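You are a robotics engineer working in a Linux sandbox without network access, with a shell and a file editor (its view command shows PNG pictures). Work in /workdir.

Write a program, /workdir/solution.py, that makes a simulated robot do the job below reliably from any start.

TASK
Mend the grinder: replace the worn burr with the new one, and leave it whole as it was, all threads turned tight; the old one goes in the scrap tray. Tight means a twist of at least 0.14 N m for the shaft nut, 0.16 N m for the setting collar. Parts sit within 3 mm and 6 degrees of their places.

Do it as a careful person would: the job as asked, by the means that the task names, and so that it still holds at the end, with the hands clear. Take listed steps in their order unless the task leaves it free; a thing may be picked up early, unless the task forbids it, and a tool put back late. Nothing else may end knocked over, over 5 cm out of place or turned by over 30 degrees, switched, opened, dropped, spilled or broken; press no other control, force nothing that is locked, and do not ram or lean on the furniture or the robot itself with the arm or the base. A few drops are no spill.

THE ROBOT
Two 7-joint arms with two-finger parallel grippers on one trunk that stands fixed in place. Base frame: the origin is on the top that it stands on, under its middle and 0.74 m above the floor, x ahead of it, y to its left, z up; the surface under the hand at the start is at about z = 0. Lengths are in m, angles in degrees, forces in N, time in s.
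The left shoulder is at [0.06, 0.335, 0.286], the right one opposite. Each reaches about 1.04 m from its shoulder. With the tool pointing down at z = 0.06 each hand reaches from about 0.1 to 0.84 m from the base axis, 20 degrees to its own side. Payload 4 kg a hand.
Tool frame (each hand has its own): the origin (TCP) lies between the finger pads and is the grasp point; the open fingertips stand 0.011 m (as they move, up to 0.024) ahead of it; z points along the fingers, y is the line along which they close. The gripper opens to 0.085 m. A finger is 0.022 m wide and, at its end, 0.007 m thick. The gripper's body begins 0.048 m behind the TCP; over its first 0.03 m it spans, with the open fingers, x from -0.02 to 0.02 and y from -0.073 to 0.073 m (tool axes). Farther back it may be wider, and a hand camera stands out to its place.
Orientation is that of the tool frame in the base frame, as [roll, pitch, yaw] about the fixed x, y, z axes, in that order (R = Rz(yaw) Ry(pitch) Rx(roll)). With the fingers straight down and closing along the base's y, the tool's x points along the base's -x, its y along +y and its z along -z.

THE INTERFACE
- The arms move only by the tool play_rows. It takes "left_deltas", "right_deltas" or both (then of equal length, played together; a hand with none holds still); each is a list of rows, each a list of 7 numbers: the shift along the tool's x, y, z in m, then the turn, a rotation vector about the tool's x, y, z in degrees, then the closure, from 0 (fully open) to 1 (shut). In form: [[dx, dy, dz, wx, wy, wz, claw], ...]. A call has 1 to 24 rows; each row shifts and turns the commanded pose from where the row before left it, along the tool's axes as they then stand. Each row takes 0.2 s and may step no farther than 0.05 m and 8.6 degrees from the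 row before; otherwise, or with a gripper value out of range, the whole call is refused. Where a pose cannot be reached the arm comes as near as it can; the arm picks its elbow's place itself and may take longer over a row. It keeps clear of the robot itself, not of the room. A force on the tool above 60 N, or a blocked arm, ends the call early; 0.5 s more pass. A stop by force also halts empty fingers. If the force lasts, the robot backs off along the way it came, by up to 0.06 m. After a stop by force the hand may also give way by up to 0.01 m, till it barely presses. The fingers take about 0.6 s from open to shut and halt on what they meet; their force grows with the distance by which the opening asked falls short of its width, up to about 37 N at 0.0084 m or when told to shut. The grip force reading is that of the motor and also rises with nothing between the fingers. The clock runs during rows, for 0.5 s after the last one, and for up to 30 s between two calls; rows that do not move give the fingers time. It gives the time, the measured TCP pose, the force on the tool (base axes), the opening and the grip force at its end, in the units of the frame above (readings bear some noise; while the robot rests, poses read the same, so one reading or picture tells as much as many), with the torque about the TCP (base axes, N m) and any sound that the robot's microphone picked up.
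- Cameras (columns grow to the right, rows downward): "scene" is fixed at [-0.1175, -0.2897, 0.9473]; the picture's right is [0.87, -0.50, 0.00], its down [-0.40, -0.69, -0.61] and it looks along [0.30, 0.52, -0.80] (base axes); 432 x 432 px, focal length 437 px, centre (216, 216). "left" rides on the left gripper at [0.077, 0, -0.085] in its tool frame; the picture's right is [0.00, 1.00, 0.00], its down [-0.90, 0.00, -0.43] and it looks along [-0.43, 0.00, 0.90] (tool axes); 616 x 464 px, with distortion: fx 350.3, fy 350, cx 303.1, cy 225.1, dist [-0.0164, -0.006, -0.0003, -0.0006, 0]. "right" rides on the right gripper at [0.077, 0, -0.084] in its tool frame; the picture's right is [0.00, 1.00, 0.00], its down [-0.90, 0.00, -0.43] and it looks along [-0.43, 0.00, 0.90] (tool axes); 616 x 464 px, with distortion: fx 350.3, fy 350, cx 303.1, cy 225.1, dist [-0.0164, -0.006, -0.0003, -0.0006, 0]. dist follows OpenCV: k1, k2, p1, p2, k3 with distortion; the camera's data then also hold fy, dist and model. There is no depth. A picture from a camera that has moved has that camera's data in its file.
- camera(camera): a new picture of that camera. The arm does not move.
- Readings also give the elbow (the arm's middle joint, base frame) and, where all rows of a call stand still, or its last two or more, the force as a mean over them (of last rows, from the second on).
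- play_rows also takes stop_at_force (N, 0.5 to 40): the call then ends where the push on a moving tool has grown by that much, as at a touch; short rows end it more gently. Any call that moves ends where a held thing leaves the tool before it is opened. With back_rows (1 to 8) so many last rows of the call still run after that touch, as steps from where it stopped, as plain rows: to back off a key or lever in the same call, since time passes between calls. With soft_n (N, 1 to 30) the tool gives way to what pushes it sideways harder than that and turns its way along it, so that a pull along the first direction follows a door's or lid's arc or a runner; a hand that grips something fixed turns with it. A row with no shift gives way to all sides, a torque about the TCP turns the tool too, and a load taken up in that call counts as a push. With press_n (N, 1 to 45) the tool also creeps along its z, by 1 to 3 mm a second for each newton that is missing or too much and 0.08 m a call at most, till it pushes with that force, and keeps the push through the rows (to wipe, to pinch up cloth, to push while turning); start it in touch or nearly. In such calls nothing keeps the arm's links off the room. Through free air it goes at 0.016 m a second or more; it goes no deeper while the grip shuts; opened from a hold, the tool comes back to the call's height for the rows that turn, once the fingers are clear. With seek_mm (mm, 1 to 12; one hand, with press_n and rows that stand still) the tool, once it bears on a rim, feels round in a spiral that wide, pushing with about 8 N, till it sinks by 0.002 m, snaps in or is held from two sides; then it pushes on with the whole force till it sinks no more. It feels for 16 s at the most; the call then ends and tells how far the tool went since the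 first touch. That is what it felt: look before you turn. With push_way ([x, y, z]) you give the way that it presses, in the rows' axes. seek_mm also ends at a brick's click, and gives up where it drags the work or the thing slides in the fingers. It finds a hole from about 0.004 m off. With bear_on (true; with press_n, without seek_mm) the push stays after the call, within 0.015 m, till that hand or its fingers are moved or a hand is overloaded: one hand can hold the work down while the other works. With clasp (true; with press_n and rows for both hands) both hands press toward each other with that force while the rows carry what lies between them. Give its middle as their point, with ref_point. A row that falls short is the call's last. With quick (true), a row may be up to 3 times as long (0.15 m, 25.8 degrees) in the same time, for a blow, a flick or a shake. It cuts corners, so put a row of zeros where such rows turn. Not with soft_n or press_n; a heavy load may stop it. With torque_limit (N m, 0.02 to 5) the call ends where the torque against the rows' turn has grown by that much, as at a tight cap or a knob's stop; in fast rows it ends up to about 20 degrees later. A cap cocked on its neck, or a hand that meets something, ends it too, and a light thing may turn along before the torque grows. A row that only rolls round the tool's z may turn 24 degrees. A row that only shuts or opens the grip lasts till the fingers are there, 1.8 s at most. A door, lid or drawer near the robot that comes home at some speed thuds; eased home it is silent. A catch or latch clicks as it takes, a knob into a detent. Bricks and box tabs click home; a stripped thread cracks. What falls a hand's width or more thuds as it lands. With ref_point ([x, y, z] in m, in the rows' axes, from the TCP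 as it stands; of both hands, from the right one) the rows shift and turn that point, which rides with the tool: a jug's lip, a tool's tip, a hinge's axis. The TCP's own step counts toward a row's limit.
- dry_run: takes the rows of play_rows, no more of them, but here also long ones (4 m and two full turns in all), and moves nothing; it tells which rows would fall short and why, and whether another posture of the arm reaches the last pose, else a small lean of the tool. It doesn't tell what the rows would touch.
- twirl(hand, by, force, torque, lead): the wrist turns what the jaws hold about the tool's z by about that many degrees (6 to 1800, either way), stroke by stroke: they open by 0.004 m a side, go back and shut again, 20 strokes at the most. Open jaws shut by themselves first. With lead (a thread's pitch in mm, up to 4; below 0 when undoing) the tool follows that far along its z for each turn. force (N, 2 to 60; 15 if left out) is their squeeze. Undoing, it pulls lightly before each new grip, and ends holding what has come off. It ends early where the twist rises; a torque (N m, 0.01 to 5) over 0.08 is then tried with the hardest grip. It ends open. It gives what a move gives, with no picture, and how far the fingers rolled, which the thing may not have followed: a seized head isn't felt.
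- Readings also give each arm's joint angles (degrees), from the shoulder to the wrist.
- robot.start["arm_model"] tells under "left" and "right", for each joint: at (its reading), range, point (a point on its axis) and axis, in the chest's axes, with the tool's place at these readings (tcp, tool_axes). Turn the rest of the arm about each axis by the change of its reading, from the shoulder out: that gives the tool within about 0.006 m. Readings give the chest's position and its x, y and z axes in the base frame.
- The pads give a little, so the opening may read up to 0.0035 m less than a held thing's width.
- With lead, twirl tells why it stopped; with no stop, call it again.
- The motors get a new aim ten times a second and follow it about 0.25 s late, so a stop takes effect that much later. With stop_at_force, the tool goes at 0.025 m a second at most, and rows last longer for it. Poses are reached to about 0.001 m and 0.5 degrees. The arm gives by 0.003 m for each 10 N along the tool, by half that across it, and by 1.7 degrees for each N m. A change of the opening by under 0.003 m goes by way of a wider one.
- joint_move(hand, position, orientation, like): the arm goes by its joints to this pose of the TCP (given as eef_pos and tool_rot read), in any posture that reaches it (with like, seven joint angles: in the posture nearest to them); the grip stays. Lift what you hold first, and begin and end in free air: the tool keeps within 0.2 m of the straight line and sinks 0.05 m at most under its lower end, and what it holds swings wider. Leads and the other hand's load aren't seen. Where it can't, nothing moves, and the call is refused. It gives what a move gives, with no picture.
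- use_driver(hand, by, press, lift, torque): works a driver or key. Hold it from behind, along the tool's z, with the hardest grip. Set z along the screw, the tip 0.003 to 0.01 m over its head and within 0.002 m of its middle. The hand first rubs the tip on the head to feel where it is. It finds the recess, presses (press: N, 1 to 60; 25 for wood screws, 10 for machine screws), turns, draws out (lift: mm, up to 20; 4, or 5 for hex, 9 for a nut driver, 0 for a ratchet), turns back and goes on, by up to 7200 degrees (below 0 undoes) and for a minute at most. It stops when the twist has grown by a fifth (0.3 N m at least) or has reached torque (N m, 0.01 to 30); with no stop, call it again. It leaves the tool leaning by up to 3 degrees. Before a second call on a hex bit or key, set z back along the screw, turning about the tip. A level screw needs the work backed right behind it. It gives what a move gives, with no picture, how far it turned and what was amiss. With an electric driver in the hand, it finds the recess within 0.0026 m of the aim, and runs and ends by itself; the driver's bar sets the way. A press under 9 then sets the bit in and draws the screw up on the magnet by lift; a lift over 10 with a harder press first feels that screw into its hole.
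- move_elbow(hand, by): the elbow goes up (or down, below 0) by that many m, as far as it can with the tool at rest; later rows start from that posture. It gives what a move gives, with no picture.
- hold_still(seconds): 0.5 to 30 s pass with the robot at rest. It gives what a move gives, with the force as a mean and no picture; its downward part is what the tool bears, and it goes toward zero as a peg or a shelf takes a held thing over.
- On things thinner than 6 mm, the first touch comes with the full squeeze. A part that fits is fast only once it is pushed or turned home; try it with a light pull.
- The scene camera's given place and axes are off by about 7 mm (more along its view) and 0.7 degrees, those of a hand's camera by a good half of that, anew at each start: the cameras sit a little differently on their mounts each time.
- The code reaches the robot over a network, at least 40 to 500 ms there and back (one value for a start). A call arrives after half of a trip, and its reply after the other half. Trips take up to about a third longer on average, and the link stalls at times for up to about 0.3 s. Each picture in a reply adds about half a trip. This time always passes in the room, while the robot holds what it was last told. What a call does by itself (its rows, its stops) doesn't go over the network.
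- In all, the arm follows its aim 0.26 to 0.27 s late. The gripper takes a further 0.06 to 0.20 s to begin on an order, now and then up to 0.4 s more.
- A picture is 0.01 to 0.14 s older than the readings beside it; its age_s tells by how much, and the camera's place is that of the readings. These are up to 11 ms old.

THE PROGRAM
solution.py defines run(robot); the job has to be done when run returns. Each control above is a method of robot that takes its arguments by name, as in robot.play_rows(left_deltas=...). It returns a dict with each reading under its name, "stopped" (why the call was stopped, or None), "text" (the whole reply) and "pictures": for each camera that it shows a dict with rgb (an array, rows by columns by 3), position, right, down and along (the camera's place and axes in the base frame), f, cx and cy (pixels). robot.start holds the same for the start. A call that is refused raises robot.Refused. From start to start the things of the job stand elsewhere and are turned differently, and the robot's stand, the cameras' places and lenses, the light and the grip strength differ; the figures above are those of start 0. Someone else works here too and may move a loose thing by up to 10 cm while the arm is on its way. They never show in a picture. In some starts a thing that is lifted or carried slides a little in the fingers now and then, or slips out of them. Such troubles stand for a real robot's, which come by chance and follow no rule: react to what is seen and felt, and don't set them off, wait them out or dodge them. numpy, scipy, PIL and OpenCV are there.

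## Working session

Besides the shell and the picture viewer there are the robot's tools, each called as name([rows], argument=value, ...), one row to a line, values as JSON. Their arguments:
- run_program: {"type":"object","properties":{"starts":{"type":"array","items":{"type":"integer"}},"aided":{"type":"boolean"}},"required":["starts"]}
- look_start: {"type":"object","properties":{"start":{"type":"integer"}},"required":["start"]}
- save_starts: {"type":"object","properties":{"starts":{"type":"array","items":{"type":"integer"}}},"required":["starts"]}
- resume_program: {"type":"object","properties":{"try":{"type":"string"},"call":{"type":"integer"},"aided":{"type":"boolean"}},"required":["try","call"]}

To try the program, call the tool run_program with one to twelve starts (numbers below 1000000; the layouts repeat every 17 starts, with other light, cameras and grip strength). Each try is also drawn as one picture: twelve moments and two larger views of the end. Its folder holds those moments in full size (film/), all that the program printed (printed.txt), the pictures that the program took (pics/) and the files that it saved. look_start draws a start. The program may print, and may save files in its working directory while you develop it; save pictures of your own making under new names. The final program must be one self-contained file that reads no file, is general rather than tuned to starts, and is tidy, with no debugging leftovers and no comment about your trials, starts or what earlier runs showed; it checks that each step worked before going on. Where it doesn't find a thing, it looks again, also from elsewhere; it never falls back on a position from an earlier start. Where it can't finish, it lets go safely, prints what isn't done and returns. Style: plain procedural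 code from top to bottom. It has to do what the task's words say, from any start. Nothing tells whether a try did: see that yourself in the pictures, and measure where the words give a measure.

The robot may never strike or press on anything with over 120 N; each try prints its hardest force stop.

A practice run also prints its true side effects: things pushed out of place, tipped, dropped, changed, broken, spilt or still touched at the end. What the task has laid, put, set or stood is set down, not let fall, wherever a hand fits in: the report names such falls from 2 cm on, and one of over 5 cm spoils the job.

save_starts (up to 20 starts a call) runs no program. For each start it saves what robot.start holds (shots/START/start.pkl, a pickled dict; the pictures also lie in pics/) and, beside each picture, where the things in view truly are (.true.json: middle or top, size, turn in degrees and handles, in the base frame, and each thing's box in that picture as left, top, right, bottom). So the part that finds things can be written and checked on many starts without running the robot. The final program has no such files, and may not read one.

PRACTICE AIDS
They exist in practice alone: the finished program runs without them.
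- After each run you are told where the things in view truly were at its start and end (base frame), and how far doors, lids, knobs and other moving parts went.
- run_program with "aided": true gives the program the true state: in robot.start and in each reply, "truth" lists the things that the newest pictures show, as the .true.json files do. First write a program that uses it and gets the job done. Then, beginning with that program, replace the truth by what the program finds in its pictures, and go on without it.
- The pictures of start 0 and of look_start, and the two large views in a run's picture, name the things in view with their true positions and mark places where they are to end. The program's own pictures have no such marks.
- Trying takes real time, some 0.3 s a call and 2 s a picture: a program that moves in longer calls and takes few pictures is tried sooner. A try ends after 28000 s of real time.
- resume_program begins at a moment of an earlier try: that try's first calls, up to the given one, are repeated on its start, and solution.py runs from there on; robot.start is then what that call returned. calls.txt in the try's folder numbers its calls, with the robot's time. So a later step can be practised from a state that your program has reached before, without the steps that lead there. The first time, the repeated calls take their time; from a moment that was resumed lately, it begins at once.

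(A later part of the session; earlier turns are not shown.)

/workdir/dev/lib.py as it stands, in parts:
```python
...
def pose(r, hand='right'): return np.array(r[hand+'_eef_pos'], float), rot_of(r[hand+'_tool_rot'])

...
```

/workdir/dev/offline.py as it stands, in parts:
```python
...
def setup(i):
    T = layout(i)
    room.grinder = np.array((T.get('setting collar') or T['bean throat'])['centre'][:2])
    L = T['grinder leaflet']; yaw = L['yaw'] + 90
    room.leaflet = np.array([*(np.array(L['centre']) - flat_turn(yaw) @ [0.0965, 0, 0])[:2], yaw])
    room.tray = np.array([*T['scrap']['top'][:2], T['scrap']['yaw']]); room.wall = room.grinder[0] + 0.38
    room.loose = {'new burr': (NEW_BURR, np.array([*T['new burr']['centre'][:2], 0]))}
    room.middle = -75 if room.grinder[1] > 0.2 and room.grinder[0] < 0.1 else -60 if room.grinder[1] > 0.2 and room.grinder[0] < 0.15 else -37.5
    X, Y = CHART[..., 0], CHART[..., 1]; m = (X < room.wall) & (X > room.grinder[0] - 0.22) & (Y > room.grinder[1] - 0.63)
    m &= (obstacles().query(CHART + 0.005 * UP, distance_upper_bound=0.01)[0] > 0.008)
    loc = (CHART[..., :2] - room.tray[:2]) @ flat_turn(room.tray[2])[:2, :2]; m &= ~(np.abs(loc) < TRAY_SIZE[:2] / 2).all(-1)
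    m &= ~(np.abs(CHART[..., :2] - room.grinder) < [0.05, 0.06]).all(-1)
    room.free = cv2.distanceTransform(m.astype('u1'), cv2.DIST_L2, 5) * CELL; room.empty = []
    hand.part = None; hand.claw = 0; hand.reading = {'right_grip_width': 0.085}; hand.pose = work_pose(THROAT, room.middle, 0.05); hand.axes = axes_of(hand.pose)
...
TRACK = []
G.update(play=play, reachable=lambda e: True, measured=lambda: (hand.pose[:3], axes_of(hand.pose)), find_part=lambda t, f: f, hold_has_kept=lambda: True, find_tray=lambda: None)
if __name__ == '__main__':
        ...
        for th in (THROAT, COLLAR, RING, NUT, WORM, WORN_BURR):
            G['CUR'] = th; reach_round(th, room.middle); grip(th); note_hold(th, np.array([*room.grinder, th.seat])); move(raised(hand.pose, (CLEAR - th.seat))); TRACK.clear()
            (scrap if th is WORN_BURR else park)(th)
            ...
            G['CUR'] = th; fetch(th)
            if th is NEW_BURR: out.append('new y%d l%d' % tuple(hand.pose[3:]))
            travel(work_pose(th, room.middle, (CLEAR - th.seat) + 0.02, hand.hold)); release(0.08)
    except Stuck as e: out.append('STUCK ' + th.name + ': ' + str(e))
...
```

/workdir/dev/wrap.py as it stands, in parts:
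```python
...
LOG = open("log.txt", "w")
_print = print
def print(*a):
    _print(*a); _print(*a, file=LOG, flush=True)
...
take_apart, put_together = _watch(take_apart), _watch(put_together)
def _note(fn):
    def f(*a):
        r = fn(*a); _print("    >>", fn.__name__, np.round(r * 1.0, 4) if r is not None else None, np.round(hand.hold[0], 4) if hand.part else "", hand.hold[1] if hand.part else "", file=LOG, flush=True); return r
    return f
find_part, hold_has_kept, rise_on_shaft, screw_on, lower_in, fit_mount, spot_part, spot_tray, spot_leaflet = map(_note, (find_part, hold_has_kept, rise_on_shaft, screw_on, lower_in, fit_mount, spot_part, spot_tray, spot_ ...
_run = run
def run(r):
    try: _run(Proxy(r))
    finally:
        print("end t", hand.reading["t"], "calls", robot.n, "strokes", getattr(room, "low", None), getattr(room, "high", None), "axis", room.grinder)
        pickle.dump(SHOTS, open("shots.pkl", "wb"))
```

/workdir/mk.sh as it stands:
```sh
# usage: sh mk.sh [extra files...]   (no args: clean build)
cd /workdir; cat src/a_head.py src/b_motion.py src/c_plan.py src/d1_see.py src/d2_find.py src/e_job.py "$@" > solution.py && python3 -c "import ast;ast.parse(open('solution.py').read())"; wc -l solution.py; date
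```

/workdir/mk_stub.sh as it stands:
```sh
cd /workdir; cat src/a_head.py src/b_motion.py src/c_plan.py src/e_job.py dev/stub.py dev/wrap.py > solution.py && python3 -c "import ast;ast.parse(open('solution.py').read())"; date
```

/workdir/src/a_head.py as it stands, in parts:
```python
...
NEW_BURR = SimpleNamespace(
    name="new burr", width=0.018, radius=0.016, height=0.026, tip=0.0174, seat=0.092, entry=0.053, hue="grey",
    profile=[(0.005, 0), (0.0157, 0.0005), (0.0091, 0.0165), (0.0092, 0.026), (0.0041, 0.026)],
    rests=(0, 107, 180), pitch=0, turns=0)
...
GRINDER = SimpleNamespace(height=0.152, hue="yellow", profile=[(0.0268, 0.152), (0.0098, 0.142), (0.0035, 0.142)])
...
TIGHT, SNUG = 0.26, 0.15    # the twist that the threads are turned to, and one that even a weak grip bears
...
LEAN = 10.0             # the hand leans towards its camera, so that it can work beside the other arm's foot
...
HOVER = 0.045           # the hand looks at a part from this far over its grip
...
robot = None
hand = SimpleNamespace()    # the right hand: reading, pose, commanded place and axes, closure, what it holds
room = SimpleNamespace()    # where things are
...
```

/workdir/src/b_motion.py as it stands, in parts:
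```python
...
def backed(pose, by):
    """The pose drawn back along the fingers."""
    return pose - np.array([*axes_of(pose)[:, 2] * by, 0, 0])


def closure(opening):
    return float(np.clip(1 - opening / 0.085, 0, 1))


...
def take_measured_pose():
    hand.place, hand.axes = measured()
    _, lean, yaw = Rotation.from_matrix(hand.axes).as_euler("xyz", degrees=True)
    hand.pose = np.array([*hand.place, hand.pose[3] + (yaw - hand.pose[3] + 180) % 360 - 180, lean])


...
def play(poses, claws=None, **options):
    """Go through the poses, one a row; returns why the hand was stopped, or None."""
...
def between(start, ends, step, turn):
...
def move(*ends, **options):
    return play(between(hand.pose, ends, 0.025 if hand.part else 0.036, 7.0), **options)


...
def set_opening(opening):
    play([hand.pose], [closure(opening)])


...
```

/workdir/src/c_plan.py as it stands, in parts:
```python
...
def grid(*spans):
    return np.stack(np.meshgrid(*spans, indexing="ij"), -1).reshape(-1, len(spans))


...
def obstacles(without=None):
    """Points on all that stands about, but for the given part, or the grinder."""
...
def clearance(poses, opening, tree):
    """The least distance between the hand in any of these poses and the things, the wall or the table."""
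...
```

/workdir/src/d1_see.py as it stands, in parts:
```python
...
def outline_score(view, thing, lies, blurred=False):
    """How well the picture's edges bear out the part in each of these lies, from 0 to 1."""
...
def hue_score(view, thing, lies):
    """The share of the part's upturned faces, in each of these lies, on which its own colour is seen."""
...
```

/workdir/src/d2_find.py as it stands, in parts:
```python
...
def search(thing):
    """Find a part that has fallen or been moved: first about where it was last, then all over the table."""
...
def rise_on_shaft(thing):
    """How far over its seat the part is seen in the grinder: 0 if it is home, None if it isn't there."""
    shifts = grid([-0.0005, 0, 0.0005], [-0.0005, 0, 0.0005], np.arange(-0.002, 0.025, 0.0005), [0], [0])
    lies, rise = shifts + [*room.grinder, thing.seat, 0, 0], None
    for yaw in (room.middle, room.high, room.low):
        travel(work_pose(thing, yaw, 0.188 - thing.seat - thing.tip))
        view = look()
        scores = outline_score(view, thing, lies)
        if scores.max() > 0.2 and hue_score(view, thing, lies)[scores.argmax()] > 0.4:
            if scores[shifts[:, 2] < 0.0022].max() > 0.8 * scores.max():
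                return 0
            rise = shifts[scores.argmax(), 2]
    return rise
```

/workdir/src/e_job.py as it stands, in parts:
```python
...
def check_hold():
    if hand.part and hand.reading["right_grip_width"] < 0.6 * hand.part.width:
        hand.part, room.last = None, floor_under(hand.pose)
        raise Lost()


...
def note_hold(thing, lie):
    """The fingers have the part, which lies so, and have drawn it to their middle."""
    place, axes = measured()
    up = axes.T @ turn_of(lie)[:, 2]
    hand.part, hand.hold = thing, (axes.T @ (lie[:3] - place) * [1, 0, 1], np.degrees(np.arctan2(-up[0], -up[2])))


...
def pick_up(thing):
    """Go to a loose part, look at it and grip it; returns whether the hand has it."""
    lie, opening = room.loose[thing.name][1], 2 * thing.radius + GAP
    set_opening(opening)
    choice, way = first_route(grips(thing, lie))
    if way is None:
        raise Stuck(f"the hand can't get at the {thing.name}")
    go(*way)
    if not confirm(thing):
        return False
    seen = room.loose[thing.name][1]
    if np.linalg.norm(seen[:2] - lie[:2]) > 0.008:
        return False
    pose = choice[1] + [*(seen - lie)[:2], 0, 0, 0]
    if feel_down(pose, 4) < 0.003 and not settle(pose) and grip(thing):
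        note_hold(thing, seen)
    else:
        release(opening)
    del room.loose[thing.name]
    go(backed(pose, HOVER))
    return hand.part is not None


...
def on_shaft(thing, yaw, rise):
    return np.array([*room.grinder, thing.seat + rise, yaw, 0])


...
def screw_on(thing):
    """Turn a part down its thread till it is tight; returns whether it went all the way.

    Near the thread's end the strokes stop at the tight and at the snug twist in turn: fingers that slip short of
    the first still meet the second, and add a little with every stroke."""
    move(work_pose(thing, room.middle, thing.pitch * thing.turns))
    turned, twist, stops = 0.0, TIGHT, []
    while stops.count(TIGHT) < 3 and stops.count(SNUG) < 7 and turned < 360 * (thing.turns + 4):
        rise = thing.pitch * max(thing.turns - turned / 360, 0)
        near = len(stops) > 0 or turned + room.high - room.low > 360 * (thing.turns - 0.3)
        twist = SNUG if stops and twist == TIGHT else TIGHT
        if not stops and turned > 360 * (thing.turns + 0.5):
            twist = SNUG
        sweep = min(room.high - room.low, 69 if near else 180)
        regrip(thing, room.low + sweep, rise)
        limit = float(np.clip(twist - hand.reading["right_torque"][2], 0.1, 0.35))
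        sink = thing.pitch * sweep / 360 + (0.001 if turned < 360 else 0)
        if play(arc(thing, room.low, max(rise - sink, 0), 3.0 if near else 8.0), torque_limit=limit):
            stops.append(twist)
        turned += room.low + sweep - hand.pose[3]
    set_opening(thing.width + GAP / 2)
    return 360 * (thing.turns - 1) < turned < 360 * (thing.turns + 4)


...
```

```bash
cd /workdir && python3 - <<'EOF'
def sub(path, old, new, count=1):
    s = open(path).read(); assert s.count(old) >= 1, (path, old); open(path, 'w').write(s.replace(old, new, count))
d='src/d2_find.py'
sub(d,'''    shifts = grid([-0.0005, 0, 0.0005], [-0.0005, 0, 0.0005], np.arange(-0.002, 0.025, 0.0005), [0], [0])
''','''    radius, height = max(rim for rim in thing.profile if rim[1] > thing.height - 0.001)
    top_edge = SimpleNamespace(profile=[(radius + 0.0002, height), (radius - 0.0002, height)])
    shifts = grid([-0.0005, 0, 0.0005], [-0.0005, 0, 0.0005], np.arange(-0.002, 0.025, 0.0005), [0], [0])
''')
sub(d,'''        scores = outline_score(view, thing, lies)
        if scores.max() > 0.2 and hue_score(view, thing, lies)[scores.argmax()] > 0.4:''','''        scores = outline_score(view, top_edge, lies)
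        if scores.max() > 0.27 and hue_score(view, thing, lies)[scores.argmax()] > 0.5:''')
e='src/e_job.py'
sub(e,'''        twist = SNUG if stops and twist == TIGHT else TIGHT
        if not stops and turned > 360 * (thing.turns + 0.5):
            twist = SNUG
''','''        twist = SNUG if near and twist == TIGHT else TIGHT
''')
w='dev/wrap.py'
s=open(w).read()
i=s.index('def _note'); j=s.index('_run = run')
s=s[:i]+'''def _note(fn):
    def f(*a):
        r = fn(*a); _print("    >>", fn.__name__, np.round(r * 1.0, 4) if r is not None else None, np.round(hand.hold[0], 4) if hand.part else "", np.round(hand.hold[1], 1) if hand.part else "", np.round(room.loose[a[0].name][1], 4) if fn.__name__ in ("confirm", "examine") and r else "", file=LOG, flush=True); return r
    return f
confirm, examine, look_at_hold, rise_on_shaft, screw_on, lower_in, fit_mount, spot_part, spot_tray, spot_leaflet, set_down, pick_up = map(_note, (confirm, examine, look_at_hold, rise_on_shaft, screw_on, lower_in, fit_mount, spot_part, spot_tray, spot_leaflet, set_down, pick_up))
_best_lie = best_lie
def best_lie(views, thing, guess, *a):
    lie, score = _best_lie(views, thing, guess, *a)
    if thing is not GRINDER: _print("       fit", len(views), np.round((lie - guess) * [1e3, 1e3, 1e3, 1, 1], 1), "tilt", round(guess[4]), "score %.2f" % score, file=LOG)
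    return lie, score
'''+s[j:]
open(w,'w').write(s)
o='dev/offline.py'
sub(o,"(NEW_BURR, np.array([*T['new burr']['centre'][:2], 0]))","(NEW_BURR, np.array([*T['new burr']['centre'][:2], 0, 0, 0]))")
sub(o,"find_part=lambda t, f: f, hold_has_kept=lambda: True,","confirm=lambda t: True, look_at_hold=lambda: None,")
sub(o,"note_hold(th, np.array([*room.grinder, th.seat]))","note_hold(th, on_shaft(th, 0, 0))")
sub(o,"""out.append('new y%d l%d' % tuple(hand.pose[3:]))""","""out.append('new y%d l%d' % tuple(hand.pose[3:]))
            elif abs(hand.hold[1] - 10) > 0.01: out.append('%s l%.1f' % (th.name, hand.hold[1]))""")
EOF
cat > dev/ev.py <<'EOF'
import sys,re,glob
# condensed log: events only
for d in [p for a in sys.argv[1:] for p in sorted(glob.glob(f'/workdir/runs/{a}'))]:
    print('####',d.split('/')[-1]); head=''; fits=[]
    for l in open(d+'/log.txt'):
        l=l.rstrip()
        if l.startswith('=='): head=l; continue
        if l.startswith('       fit'): fits=(fits+[l.strip()])[-2:]; continue
        show=None
        if re.search(r'lower_in 0|screw_on 0|confirm 0|pick_up 0|set_down 0|examine|rise_on_shaft (None|0\.0\d)|spot_part|not where|^stopped:|not done|^end t',l): show=l[:150]
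        elif 'look_at_hold' in l and '>>' in l and len(fits)==2 and float(fits[1].split()[-1])<0.7*float(fits[0].split()[-1]): show='   '+fits[0]+' / '+fits[1].split()[-1]
        elif 'left the tool' in l or 'lower_in/play' in l: show='  '+re.sub(r'F \[.*?\] T \S+|\(right hand\)|; the commanded.*?  ','',l)[:210]
        if show and not ('spot_part' in l and not head and 'None' not in l):
            if head and head!='.' and not l.startswith('end t'): print(head); head='.'
            print(show)
EOF
sh mk.sh dev/wrap.py; python3 dev/offline.py 2>&1 | cut -c1-330
```

```text
1214 solution.py
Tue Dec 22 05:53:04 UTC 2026
0 [0.164 0.23 ] roat (0.16 0.07 y-37 top 0.23) llar (0.36 0.02 y-37 top 0.23) ring (0.26 0.07 y-37 top 0.23)  nut (0.36 -0.11 y-37 top 0.21) worm (0.26 0.14 y-37 top 0.21) burr (0.21 -0.08 y-30 top 0.23) new y15 l10 5s
1 [0.164 0.23 ] roat (0.28 -0.01 y-37 top 0.23) llar (0.16 0.07 y-37 top 0.23) ring (0.41 -0.01 y-37 top 0.23)  nut (0.33 -0.11 y-37 top 0.21) worm (0.23 0.04 y-37 top 0.21) burr (0.16 -0.10 y-15 top 0.23) new y-45 l10 5s
2 [0.114 0.23 ] roat (0.31 -0.03 y-60 top 0.23) llar (0.36 -0.16 y-60 top 0.23) ring (0.16 0.04 y-60 top 0.23)  nut (0.26 0.02 y-60 top 0.21) worm (0.28 -0.26 y-60 top 0.21) burr (0.18 -0.08 y-15 top 0.23) new y-60 l10 4s
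3 [0.164 0.23 ] roat (0.18 0.07 y-37 top 0.23) llar (0.36 -0.06 y-37 top 0.23) ring (0.26 0.14 y-37 top 0.23)  nut (0.28 0.04 y-37 top 0.21) worm (0.10 0.11 y-67 top 0.21) burr (0.21 -0.10 y-15 top 0.23) new y-30 l10 5s
4 [0.064 0.13 ] roat (0.18 0.09 y-37 top 0.23) llar (0.28 -0.28 y-37 top 0.23) ring (0.11 -0.06 y-37 top 0.23)  nut (0.21 0.02 y-37 top 0.21) worm (0.26 -0.41 y-37 top 0.21) burr (0.22 -0.10 y-45 top 0.23) new y-15 l10 4s
5 [0.114 0.18 ] roat (0.36 -0.08 y-37 top 0.23) llar (0.33 -0.21 y-37 top 0.23) ring (0.28 -0.33 y-37 top 0.23)  nut (0.11 -0.06 y-37 top 0.21) worm (0.31 -0.03 y-37 top 0.21) burr (0.20 -0.10 y-45 top 0.23) new y-45 l10 4s
6 [0.164 0.23 ] roat (0.18 0.04 y-37 top 0.23) llar (0.33 -0.06 y-37 top 0.23) ring (0.31 -0.18 y-37 top 0.23)  nut (0.41 -0.16 y-37 top 0.21) worm (0.41 -0.01 y-37 top 0.21) burr (0.17 -0.11 y-30 top 0.23) new y-90 l10 5s
7 [0.064 0.13 ] roat (0.31 -0.16 y-37 top 0.23) llar (0.31 -0.33 y-37 top 0.23) ring (0.23 -0.43 y-37 top 0.23)  nut (0.31 -0.23 y-37 top 0.21) worm (0.31 -0.46 y-37 top 0.21) burr (0.20 -0.19 y15 top 0.23) new y-30 l10 4s
8 [0.064 0.23 ] roat (0.33 -0.11 y-75 top 0.23) llar (0.30 -0.23 y-75 top 0.23) ring (0.30 -0.01 y-75 top 0.23)  nut (0.18 0.04 y-75 top 0.21) worm (0.23 0.01 y-75 top 0.21) burr (0.18 -0.09 y-60 top 0.23) new y-45 l10 4s
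9 [0.164 0.23 ] roat (0.33 -0.08 y-37 top 0.23) llar (0.28 -0.21 y-37 top 0.23) ring (0.16 0.07 y-37 top 0.23)  nut (0.26 -0.01 y-37 top 0.21) worm (0.25 0.14 y-67 top 0.21) burr (0.17 -0.06 y-15 top 0.23) new y-90 l10 4s
10 [0.164 0.23 ] roat (0.36 -0.06 y-37 top 0.23) llar (0.18 0.07 y-37 top 0.23) ring (0.33 -0.18 y-37 top 0.23)  nut (0.10 0.11 y-67 top 0.21) worm (0.28 -0.28 y-37 top 0.21) burr (0.20 -0.07 y-15 top 0.23) new y-75 l10 5s
11 missing 'scrap'
12 [0.164 0.23 ] roat (0.16 0.07 y-37 top 0.23) llar (0.36 -0.06 y-37 top 0.23) ring (0.23 0.02 y-37 top 0.23)  nut (0.31 -0.16 y-37 top 0.21) worm (0.23 0.11 y-67 top 0.21) burr (0.18 -0.13 y-30 top 0.23) new y-45 l10 5s
13 [0.114 0.23 ] roat (0.33 0.02 y-60 top 0.23) llar (0.38 -0.11 y-60 top 0.23) ring (0.21 0.07 y-60 top 0.23)  nut (0.21 0.17 y-60 top 0.21) worm (0.11 0.12 y-60 top 0.21) burr (0.19 -0.07 y-120 top 0.23) new y-15 l10 4s
14 [0.164 0.18 ] roat (0.23 0.04 y-37 top 0.23) llar (0.41 -0.11 y-37 top 0.23) ring (0.13 -0.06 y-37 top 0.23)  nut (0.28 -0.03 y-37 top 0.21) worm (0.36 -0.21 y-37 top 0.21) burr (0.22 -0.15 y-45 top 0.23) new y-15 l10 4s
15 [0.164 0.23 ] roat (0.16 0.09 y-37 top 0.23) llar (0.33 -0.01 y-37 top 0.23) ring (0.36 -0.13 y-37 top 0.23)  nut (0.23 0.07 y-37 top 0.21) worm (0.41 0.04 y-37 top 0.21) burr (0.19 -0.06 y-30 top 0.23) new y-45 l10 5s
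16 [0.164 0.23 ] roat (0.23 0.07 y-37 top 0.23) llar (0.33 -0.06 y-37 top 0.23) ring (0.31 -0.18 y-37 top 0.23)  nut (0.41 -0.16 y-37 top 0.21) worm (0.41 -0.01 y-37 top 0.21) burr (0.17 -0.07 y-45 top 0.23) new y-60 l10 5s
```

```bash
cd /workdir && python3 - <<'EOF'
def sub(path, old, new, count=1):
    s = open(path).read(); assert s.count(old) >= 1, (path, old); open(path, 'w').write(s.replace(old, new, count))
sub('src/e_job.py','''    pose = choice[1] + [*(seen - lie)[:2], 0, 0, 0]
''','''    pose = choice[1] + [*(seen - lie)[:2], 0, 0, 0]
    go(backed(pose, HOVER - 0.01))
''')
EOF
cat > dev/inject.py <<'EOF'


# ---- test: let parts fall on purpose while they are carried
DROPPED = set()
RNG = []
_go = go
def go(*ends):
    if not RNG: RNG.append(np.random.default_rng(int(abs(hand.reading["right_eef_pos"][0]) * 1e4) + SEED))
    rng = RNG[0]
    caller = traceback.extract_stack()[-2].name
    key = hand.part and (hand.part.name, caller)
    if hand.part and caller in ("park", "scrap", "travel") and key not in DROPPED:
        DROPPED.add(key)
        if rng.random() < CHANCE:
            poses = between(hand.pose, ends, 0.025, 7.0)
            far = np.array([np.linalg.norm(p[:2] - room.grinder) for p in poses])
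            ok = np.flatnonzero((far >= NEAR[0]) & (far <= NEAR[1]))
            if len(ok):
                k = rng.choice(ok); thing = hand.part
                if k: play(poses[:k])
                rest = poses[k:k + 3]; rest += rest[-1:] * (6 - len(rest))
                if rng.random() < TILT and poses[k][2] > 0.12 and far[k] > 0.1:
                    lean = rng.choice([-1, 1]) * rng.uniform(30, 55)
                    tilted = poses[k] + [0, 0, 0, 0, lean]
                    if clearance(tilted[None], 0.085, obstacles()) > 0.01: move(tilted); rest = [tilted] * 6
                play(rest, [closure(thing.width + 0.01)] * 6)
                move(np.array([*hand.pose[:4], LEAN])); set_opening(0)
                robot.hold_still(seconds=0.5)
                print("DROP", thing.name, caller, np.round(poses[k][:3], 3), "off axis", round(far[k], 3))
                take_measured_pose(); check_hold()
    _go(*ends)
EOF
cat > /tmp/cfg.py <<'EOF'
SEED, CHANCE, NEAR, TILT = 1, 0.6, (0.09, 1), 0.6
EOF
sed -i 's/not where|/not where|DROP|/' dev/ev.py; sh mk.sh dev/wrap.py
```

```text
1215 solution.py
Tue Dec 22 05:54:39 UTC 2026
```

run_program(starts=[110,132], aided=true)

```text
start 110: the program ran to its end; ended at 1178 s after 583 calls; force stops 0; side effects: none; picture: runs/035_start110/film.png
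truly, at the start (base frame, m): new burr middle [0.024, 0.129, 0.013], turned -97.0 degrees; bean throat middle [0.064, 0.23, 0.137], turned -90.0 degrees; setting collar middle [0.064, 0.23, 0.112], turned -90.0 degrees; scrap top [0.17, -0.079, 0.004], turned -114.0 degrees; grinder leaflet middle [0.283, 0.288, 0.133], turned -106.0 degrees; scrap tray middle [0.17, -0.079, 0.014], turned -114.0 degrees
truly, at the end (base frame, m): new burr middle [0.064, 0.229, 0.105], turned 31.0 degrees; feed worm middle [0.064, 0.23, 0.124], turned -95.0 degrees; grinding ring middle [0.064, 0.23, 0.106], turned -89.0 degrees; bean throat middle [0.064, 0.23, 0.137], turned -89.0 degrees; shaft nut middle [0.064, 0.23, 0.136], turned -152.0 degrees; setting collar middle [0.064, 0.23, 0.112], turned -113.0 degrees; worn burr middle [0.17, -0.077, 0.017], turned -75.0 degrees; scrap top [0.17, -0.079, 0.004], turned -114.0 degrees; grinder leaflet middle [0.283, 0.288, 0.133], turned -106.0 degrees; scrap tray middle [0.17, -0.079, 0.014], turned -114.0 degrees
the shaft nut is not where it should be; taking it up again
the grinder is mended
end t 1178.4 calls 583 strokes -102.0 -48.0 axis [0.06405315 0.23003922]

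start 132: the program ran to its end; ended at 901 s after 451 calls; force stops 0; side effects: none; picture: runs/035_start132/film.png
truly, at the start (base frame, m): new burr middle [0.12, 0.075, 0.013], turned -72.0 degrees; bean throat middle [0.114, 0.23, 0.137], turned -90.0 degrees; shaft nut middle [0.114, 0.23, 0.136], turned -90.0 degrees; setting collar middle [0.114, 0.23, 0.112], turned -90.0 degrees; scrap top [0.198, -0.063, 0.004], turned -61.0 degrees; scrap tray middle [0.198, -0.063, 0.014], turned -61.0 degrees; grinder leaflet middle [0.358, 0.33, 0.133], turned -94.0 degrees
truly, at the end (base frame, m): new burr middle [0.114, 0.23, 0.105], turned -117.0 degrees; feed worm middle [0.114, 0.229, 0.124], turned -91.0 degrees; grinding ring middle [0.114, 0.23, 0.106], turned -93.0 degrees; bean throat middle [0.113, 0.23, 0.137], turned -91.0 degrees; shaft nut middle [0.114, 0.23, 0.136], turned -33.0 degrees; setting collar middle [0.114, 0.23, 0.112], turned -91.0 degrees; worn burr middle [0.199, -0.065, 0.017], turned -150.0 degrees; scrap top [0.199, -0.063, 0.004], turned -61.0 degrees; grinder leaflet middle [0.358, 0.33, 0.133], turned -94.0 degrees; scrap tray middle [0.199, -0.063, 0.014], turned -61.0 degrees
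the grinder is mended
end t 901.0 calls 451 strokes -102.0 -18.0 axis [0.113929   0.22992481]
```

```bash
cd /workdir; python3 dev/ev.py '035*'; grep -h "screw_on/play" runs/035_start132/log.txt | cut -c1-200 | sed -E 's/put_together\/screw_on\/play//; s/F \[[^]]*\]//' | tail -32
```

```text
#### 035_start110
== put_together shaft nut call 304 t 585.2
    >> pick_up 0.0
    >> spot_part [ 0.25   -0.0075  0.    ]
320 examine/first_route/route_to/reachable dry_run every row is in reach
321 examine/go/move/play 8 t 607.4 [0.2504, -0.0163, 0.1183] [180.0, 10.1, -80.2] F [0.9, 1.7, -0.6] T 0.02 w 0.0846   [('ft nut', [0.25, -0.007, 0.00
322 search/f/examine/look camera [('ft nut', [0.25, -0.007, 0.006], -146.0, 0)]
323 examine/first_route/route_to/reachable dry_run every row is in reach
324 examine/go/move/play 11 t 610.7 [0.2577, -0.0096, 0.119] [-179.8, 10.0, -19.7] F [0.0, 0.0, -0.9] T -0.02 w 0.0846   [('ft nut', [0.25, -0.007, 0.
325 search/f/examine/look camera [('ft nut', [0.25, -0.007, 0.006], -146.0, 0)]
326 examine/first_route/route_to/reachable dry_run every row is in reach
327 examine/go/move/play 12 t 614.1 [0.2555, -0.0021, 0.1949] [179.7, 10.1, 40.0] F [0.8, 0.4, 0.7] T 0.01 w 0.0851   [('ft nut', [0.25, -0.007, 0.006
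328 search/f/examine/look camera [('ft nut', [0.25, -0.007, 0.006], -146.0, 0)]
    >> examine 1.0   [ 0.2505 -0.0064  0.      0.      0.    ]
the shaft nut is not where it should be; taking it up again
    >> rise_on_shaft None
    >> spot_part [0.2325 0.025  0.    ]
356 examine/first_route/route_to/reachable dry_run every row is in reach
357 examine/go/move/play 7 t 650.2 [0.2317, 0.0169, 0.1186] [179.8, 10.0, -80.3] F [0.1, -0.2, -0.9] T -0.01 w 0.0854   [('ft nut', [0.232, 0.024, 0.0
358 search/f/examine/look camera [('ft nut', [0.232, 0.024, 0.006], 173.0, 180)]
    >> examine 1.0   [0.2322 0.0241 0.     0.     0.    ]
end t 1178.4 calls 583 strokes -102.0 -48.0 axis [0.06405315 0.23003922]
#### 035_start132
== take_apart grinding ring call 96 t 184.9
   fit 1 [ 0.1  0.1 -3.4  0.  -0.2] tilt 0 score 0.56 / 0.30
== put_together setting collar call 347 t 701.7
    >> confirm 0.0
    >> pick_up 0.0
    >> spot_part [0.195 0.1   0.   ]
357 examine/first_route/route_to/reachable dry_run every row is in reach
358 examine/go/move/play 7 t 712.8 [0.1994, 0.092, 0.1191] [-179.9, 9.8, -59.9] F [0.3, -0.5, 0.7] T 0.03 w 0.0852   [('collar', [0.194, 0.104, 0.018]
359 search/f/examine/look camera [('collar', [0.194, 0.104, 0.018], -124.0, 0)]
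360 examine/first_route/route_to/reachable dry_run every row is in reach
361 examine/go/move/play 11 t 715.7 [0.1902, 0.0929, 0.1202] [-179.9, 10.3, -120.3] F [-0.5, -0.9, 0.2] T 0.01 w 0.0852   [('collar', [0.194, 0.104, 0
362 search/f/examine/look camera [('collar', [0.194, 0.104, 0.018], -124.0, 0)]
363 examine/first_route/route_to/reachable dry_run every row is in reach
364 examine/go/move/play 24 t 721.3 [0.2006, 0.1059, 0.1196] [-180.0, 10.2, 39.9] F [0.4, -0.2, -0.7] T -0.01 w 0.0852   [('collar', [0.194, 0.104, 0.
365 examine/go/move/play 1 t 722.0 [0.2005, 0.105, 0.1195] [-180.0, 10.2, 39.9] F [0.5, -0.4, 0.1] T 0.03 w 0.0852   [('collar', [0.194, 0.104, 0.018]
366 search/f/examine/look camera [('collar', [0.194, 0.104, 0.018], -124.0, 0)]
    >> examine 1.0   [0.1937 0.1038 0.     0.     0.    ]
end t 901.0 calls 451 strokes -102.0 -18.0 axis [0.113929   0.22992481]
298 put_together/f/screw_on/play 11 0.26 t 595.5 [0.1133, 0.2265, 0.1587] [-179.8, 10.1, -101.9]  T 0.04 w 0.0192   [('ft nut', [0.114, 0.23, 0.137], -100.0, 0)]
300 put_together/f/screw_on/play 11 0.25 t 603.1 [0.1132, 0.2262, 0.159] [-179.9, 9.9, -101.9]  T 0.01 w 0.0196   [('ft nut', [0.114, 0.23, 0.137], 177.0, 0)]
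302 put_together/f/screw_on/play 11 0.27 t 609.8 [0.1132, 0.2261, 0.16] [180.0, 10.3, -102.0]  T -0.03 w 0.0199   [('ft nut', [0.114, 0.23, 0.137], 93.0, 0)]
304 put_together/f/screw_on/play 11 0.28 t 617.4 [0.1129, 0.2253, 0.1596] [-180.0, 10.2, -102.2]  T -0.04 w 0.0192   [('ft nut', [0.114, 0.23, 0.137], 7.0, 0)]
306 put_together/f/screw_on/play 11 0.27 t 624.2 [0.113, 0.2266, 0.157] [-180.0, 10.2, -102.0]  T 0.05 w 0.0199   [('ft nut', [0.114, 0.23, 0.136], -76.0, 0)]
308 put_together/f/screw_on/play 11 0.29000000000000004 t 631.4 [0.1131, 0.226, 0.1597] [-179.9, 9.9, -102.0]  T 0.06 w 0.0198   [('ft nut', [0.114, 0.23, 0.136], -160.0, 0)]
310 put_together/f/screw_on/play 11 0.28 t 638.0 [0.1131, 0.2262, 0.159] [180.0, 10.4, -102.1]  T -0.02 w 0.0194   [('ft nut', [0.114, 0.23, 0.136], 115.0, 0)]
312 put_together/f/screw_on/play 24 0.18 t 647.0 [0.1128, 0.2257, 0.1582] [-180.0, 9.9, -102.1]  T 0.03 w 0.0194   [('ft nut', [0.114, 0.23, 0.136], 45.0, 0)]
314 put_together/f/screw_on/play 24 0.23 t 657.7 [0.1134, 0.2264, 0.1581] [-179.9, 10.3, -101.2]  T -0.01 w 0.0194 stopped in row 24 (right hand): the torque grew by the amount asked;
316 put_together/f/screw_on/play 24 0.15 t 662.0 [0.1166, 0.2283, 0.1586] [180.0, 10.2, -33.3]  T 0.03 w 0.0192 stopped in row 2 (right hand): the torque grew by the amount asked; the
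318 put_together/f/screw_on/play 24 0.29000000000000004 t 665.3 [0.1165, 0.2282, 0.1575] [-179.9, 10.3, -36.3]  T -0.07 w 0.0192 stopped in row 3 (right hand): the torque grew by the
320 put_together/f/screw_on/play 24 0.1 t 668.0 [0.1168, 0.2282, 0.1578] [-179.8, 9.9, -33.3]  T -0.11 w 0.0189 stopped in row 2 (right hand): the torque grew by the amount asked; t
322 put_together/f/screw_on/play 24 0.2 t 670.5 [0.1169, 0.2281, 0.1577] [-179.8, 10.0, -34.1]  T -0.15 w 0.0192 stopped in row 2 (right hand): the torque grew by the amount asked; 
387 put_together/f/screw_on/play 11 0.25 t 754.9 [0.1135, 0.2277, 0.1303] [-179.6, 10.5, -102.0]  T -0.02 w 0.0584   [('collar', [0.114, 0.23, 0.118], -178.0, 0)]
389 put_together/f/screw_on/play 11 0.25 t 763.1 [0.1136, 0.2275, 0.1291] [180.0, 10.2, -102.1]  T 0.0 w 0.0592   [('collar', [0.114, 0.23, 0.117], 97.0, 0)]
391 put_together/f/screw_on/play 11 0.26 t 770.4 [0.1135, 0.2271, 0.1293] [-179.8, 10.1, -101.9]  T 0.06 w 0.0592   [('collar', [0.114, 0.23, 0.117], 13.0, 0)]
393 put_together/f/screw_on/play 11 0.26 t 777.8 [0.1134, 0.2273, 0.1285] [-179.9, 10.0, -102.2]  T 0.02 w 0.0582   [('collar', [0.114, 0.23, 0.116], -71.0, 0)]
395 put_together/f/screw_on/play 11 0.25 t 784.9 [0.1132, 0.2272, 0.1288] [-179.9, 10.0, -101.9]  T 0.01 w 0.0582   [('collar', [0.114, 0.23, 0.116], -155.0, 0)]
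397 put_together/f/screw_on/play 11 0.25 t 792.6 [0.1135, 0.2266, 0.127] [179.9, 9.9, -102.0]  T 0.02 w 0.0595   [('collar', [0.114, 0.23, 0.115], 121.0, 0)]
399 put_together/f/screw_on/play 11 0.21000000000000002 t 799.9 [0.1134, 0.2266, 0.127] [-180.0, 9.9, -101.8]  T -0.01 w 0.059   [('collar', [0.114, 0.23, 0.115], 37.0, 0)]
401 put_together/f/screw_on/play 11 0.26 t 807.2 [0.1135, 0.2273, 0.1271] [179.9, 10.1, -101.9]  T 0.05 w 0.058   [('collar', [0.114, 0.23, 0.114], -47.0, 0)]
403 put_together/f/screw_on/play 11 0.23 t 814.6 [0.1133, 0.2273, 0.1265] [179.9, 10.0, -101.7]  T -0.02 w 0.0588   [('collar', [0.114, 0.23, 0.114], -130.0, 0)]
405 put_together/f/screw_on/play 11 0.26 t 821.7 [0.1132, 0.2265, 0.1258] [-179.8, 9.8, -102.2]  T 0.01 w 0.0592   [('collar', [0.114, 0.23, 0.113], 146.0, 0)]
407 put_together/f/screw_on/play 11 0.23 t 828.9 [0.1136, 0.2277, 0.1258] [-179.8, 10.1, -102.0]  T 0.0 w 0.0588   [('collar', [0.114, 0.23, 0.113], 62.0, 0)]
409 put_together/f/screw_on/play 24 0.13999999999999999 t 838.5 [0.1134, 0.2278, 0.1251] [-179.9, 9.9, -101.8]  T 0.03 w 0.0588   [('collar', [0.114, 0.23, 0.113], -7.0, 0)]
411 put_together/f/screw_on/play 24 0.24000000000000002 t 848.0 [0.1133, 0.2262, 0.125] [-179.9, 10.0, -101.6]  T 0.13 w 0.0594   [('collar', [0.114, 0.23, 0.112], -75.0, 0)]
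413 put_together/f/screw_on/play 24 0.12 t 853.1 [0.1165, 0.2285, 0.1239] [180.0, 10.1, -33.9]  T -0.15 w 0.0594 stopped in row 2 (right hand): the torque grew by the amount asked; t
415 put_together/f/screw_on/play 24 0.26 t 857.7 [0.1159, 0.2285, 0.1241] [-179.8, 10.1, -42.2]  T -0.21 w 0.0594 stopped in row 4 (right hand): the torque grew by the amount asked; 
417 put_together/f/screw_on/play 24 0.13 t 861.1 [0.1164, 0.2286, 0.1242] [179.8, 9.9, -33.3]  T -0.19 w 0.0584 stopped in row 2 (right hand): the torque grew by the amount asked; t
419 put_together/f/screw_on/play 24 0.24000000000000002 t 864.2 [0.1163, 0.2286, 0.1243] [179.8, 9.9, -34.3]  T -0.32 w 0.0584 stopped in row 3 (right hand): the torque grew by the a
421 put_together/f/screw_on/play 24 0.15 t 867.3 [0.1161, 0.2287, 0.1246] [-179.8, 10.1, -33.2]  T -0.21 w 0.058 stopped in row 2 (right hand): the torque grew by the amount asked; t
423 put_together/f/screw_on/play 24 0.26 t 870.4 [0.116, 0.2287, 0.1246] [-179.7, 10.0, -34.5]  T -0.29 w 0.058 stopped in row 2 (right hand): the torque grew by the amount asked; 
```

```bash
cd /workdir && awk '/== put_together shaft nut/{f=1} f&&n++<62' runs/035_start110/log.txt | grep -v "dry_run" | cut -c1-260 | sed -E 's/put_together\///; s/F \[[^]]*\]//' | head -34; ls -la --time-style=full-iso runs/035_start110/log.txt runs/035_start132/log.txt runs/031_*/log.txt runs/031_*/solution.py
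```

```text
== put_together shaft nut call 304 t 585.2
305 f/pick_up/set_opening/play 1 t 587.7 [0.0641, 0.2273, 0.2145] [179.7, 10.1, -75.1]  T -0.01 w 0.0409   
307 pick_up/go/move/play 16 t 591.8 [0.3535, -0.0109, 0.0731] [180.0, 9.9, -74.9]  T 0.04 w 0.0409   
308 pick_up/f/confirm/look camera [('ft nut', [0.349, 0.0, 0.006], -146.0, 0)]
       fit 1 [0.3 0.4 0.  0.  0. ] tilt 0 score 0.61
    >> confirm 1.0   [0.3492 0.0012 0.     0.     0.    ]
309 pick_up/go/move/play 1 t 593.0 [0.352, -0.0073, 0.0625] [-179.9, 9.8, -74.8]  T 0.01 w 0.0402   [('ft nut', [0.332, -0.001, 0.006], -148.0, 0)]
310 pick_up/feel_down/move/play 1 4 t 595.0 [0.3505, -0.0017, 0.0272] [-180.0, 9.8, -74.8]  T 0.0 w 0.0402   [('ft nut', [0.25, -0.007, 0.006], -146.0, 0)]
311 pick_up/settle/move/play 1 t 595.9 [0.3507, -0.0018, 0.0276] [-179.9, 9.8, -74.9]  T 0.0 w 0.0402   [('ft nut', [0.25, -0.007, 0.006], -146.0, 0)]
312 pick_up/grip/set_opening/play 1 t 597.2 [0.3507, -0.0018, 0.0275] [-179.9, 9.8, -74.9]  T -0.02 w 0.0002   [('ft nut', [0.25, -0.007, 0.006], -146.0, 0)]
313 pick_up/release/set_opening/play 1 t 598.6 [0.3507, -0.0019, 0.0274] [-179.9, 10.3, -74.8]  T -0.01 w 0.04   [('ft nut', [0.25, -0.007, 0.006], -146.0, 0)]
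314 pick_up/go/move/play 2 t 599.7 [0.3534, -0.0108, 0.0725] [-179.9, 9.9, -75.3]  T 0.01 w 0.04   [('ft nut', [0.25, -0.007, 0.006], -146.0, 0)]
    >> pick_up 0.0   
315 search/go/move/play 2 t 600.8 [0.3513, -0.0096, 0.1208] [179.8, 10.0, -75.0]  T 0.04 w 0.04   [('ft nut', [0.25, -0.007, 0.006], -146.0, 0)]
316 search/look_round/set_opening/play 1 t 602.3 [0.3521, -0.0095, 0.1191] [179.7, 10.0, -75.0]  T 0.02 w 0.0855   [('ft nut', [0.25, -0.007, 0.006], -146.0, 0)]
318 look_round/go/move/play 7 t 604.5 [0.3498, 0.0005, 0.2712] [180.0, 0.3, -75.1]  T 0.01 w 0.0846   [('ft nut', [0.25, -0.007, 0.006], -146.0, 0)]
319 fetch/search/look_round/look camera [('ft nut', [0.25, -0.007, 0.006], -146.0, 0)]
    >> spot_part [ 0.25   -0.0075  0.    ]   
321 examine/go/move/play 8 t 607.4 [0.2504, -0.0163, 0.1183] [180.0, 10.1, -80.2]  T 0.02 w 0.0846   [('ft nut', [0.25, -0.007, 0.006], -146.0, 0)]
322 search/f/examine/look camera [('ft nut', [0.25, -0.007, 0.006], -146.0, 0)]
324 examine/go/move/play 11 t 610.7 [0.2577, -0.0096, 0.119] [-179.8, 10.0, -19.7]  T -0.02 w 0.0846   [('ft nut', [0.25, -0.007, 0.006], -146.0, 0)]
325 search/f/examine/look camera [('ft nut', [0.25, -0.007, 0.006], -146.0, 0)]
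327 examine/go/move/play 12 t 614.1 [0.2555, -0.0021, 0.1949] [179.7, 10.1, 40.0]  T 0.01 w 0.0851   [('ft nut', [0.25, -0.007, 0.006], -146.0, 0)]
328 search/f/examine/look camera [('ft nut', [0.25, -0.007, 0.006], -146.0, 0)]
       fit 3 [0.5 1.1 0.  0.  0. ] tilt 0 score 0.63
       fit 3 [  5.2   6.2   0.  -73.6   0. ] tilt 90 score 0.20
    >> examine 1.0   [ 0.2505 -0.0064  0.      0.      0.    ]
329 f/pick_up/set_opening/play 1 t 616.6 [0.2555, -0.0025, 0.1944] [-180.0, 10.0, 39.9]  T -0.01 w 0.0402   [('ft nut', [0.25, -0.007, 0.006], -146.0, 0)]
331 pick_up/go/move/play 24 t 622.3 [0.2462, -0.0163, 0.1121] [-179.9, 10.2, -113.6]  T 0.01 w 0.0402   [('ft nut', [0.25, -0.007, 0.006], -146.0, 0)]
332 pick_up/go/move/play 3 t 623.5 [0.2455, -0.0163, 0.0702] [180.0, 10.1, -119.9]  T -0.03 w 0.0402   [('ft nut', [0.25, -0.007, 0.006], -146.0, 0)]
333 pick_up/f/confirm/look camera [('ft nut', [0.25, -0.007, 0.006], -146.0, 0)]
       fit 1 [0.1 0.8 0.  0.  0. ] tilt 0 score 0.61
    >> confirm 1.0   [ 0.2506 -0.0056  0.      0.      0.    ]
334 pick_up/go/move/play 1 t 624.7 [0.2454, -0.0142, 0.0615] [-180.0, 10.1, -120.0]  T -0.03 w 0.0402   [('ft nut', [0.25, -0.007, 0.006], -146.0, 0)]
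-rw-r--r-- 1 agent agent 68378 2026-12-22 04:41:01.330294287 +0000 runs/031_start109/log.txt
-rw-r--r-- 1 agent agent 48608 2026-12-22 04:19:00.693763848 +0000 runs/031_start109/solution.py
-rw-r--r-- 1 agent agent 87773 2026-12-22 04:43:18.119674999 +0000 runs/031_start110/log.txt
-rw-r--r-- 1 agent agent 48608 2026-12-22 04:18:43.726078955 +0000 runs/031_start110/solution.py
-rw-r--r-- 1 agent agent 72192 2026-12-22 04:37:50.324460167 +0000 runs/031_start132/log.txt
-rw-r--r-- 1 agent agent 48608 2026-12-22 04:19:01.294248293 +0000 runs/031_start132/solution.py
-rw-r--r-- 1 agent agent 58789 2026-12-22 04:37:16.836140615 +0000 runs/031_start202/log.txt
-rw-r--r-- 1 agent agent 48608 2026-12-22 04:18:41.991609080 +0000 runs/031_start202/solution.py
-rw-r--r-- 1 agent agent 61391 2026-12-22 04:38:33.978728757 +0000 runs/031_start203/log.txt
-rw-r--r-- 1 agent agent 48608 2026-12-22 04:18:40.882773108 +0000 runs/031_start203/solution.py
-rw-r--r-- 1 agent agent 61101 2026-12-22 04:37:00.281073639 +0000 runs/031_start204/log.txt
-rw-r--r-- 1 agent agent 48608 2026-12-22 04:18:41.043214957 +0000 runs/031_start204/solution.py
-rw-r--r-- 1 agent agent 93486 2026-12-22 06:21:03.661372112 +0000 runs/035_start110/log.txt
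-rw-r--r-- 1 agent agent 74518 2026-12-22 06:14:51.365354314 +0000 runs/035_start132/log.txt
```

```bash
cd /workdir && python3 - <<'EOF'
s=open('dev/ev.py').read()
s=s.replace("set_down 0|examine|","set_down 0|>> examine|")
open('dev/ev.py','w').write(s)
EOF
cat > /tmp/cfg.py <<'EOF'
SEED, CHANCE, NEAR, TILT = 1, 0.5, (0.09, 1), 0.7
EOF
sh mk.sh dev/wrap.py /tmp/cfg.py dev/inject.py
```

```text
1247 solution.py
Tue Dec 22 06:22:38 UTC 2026
```

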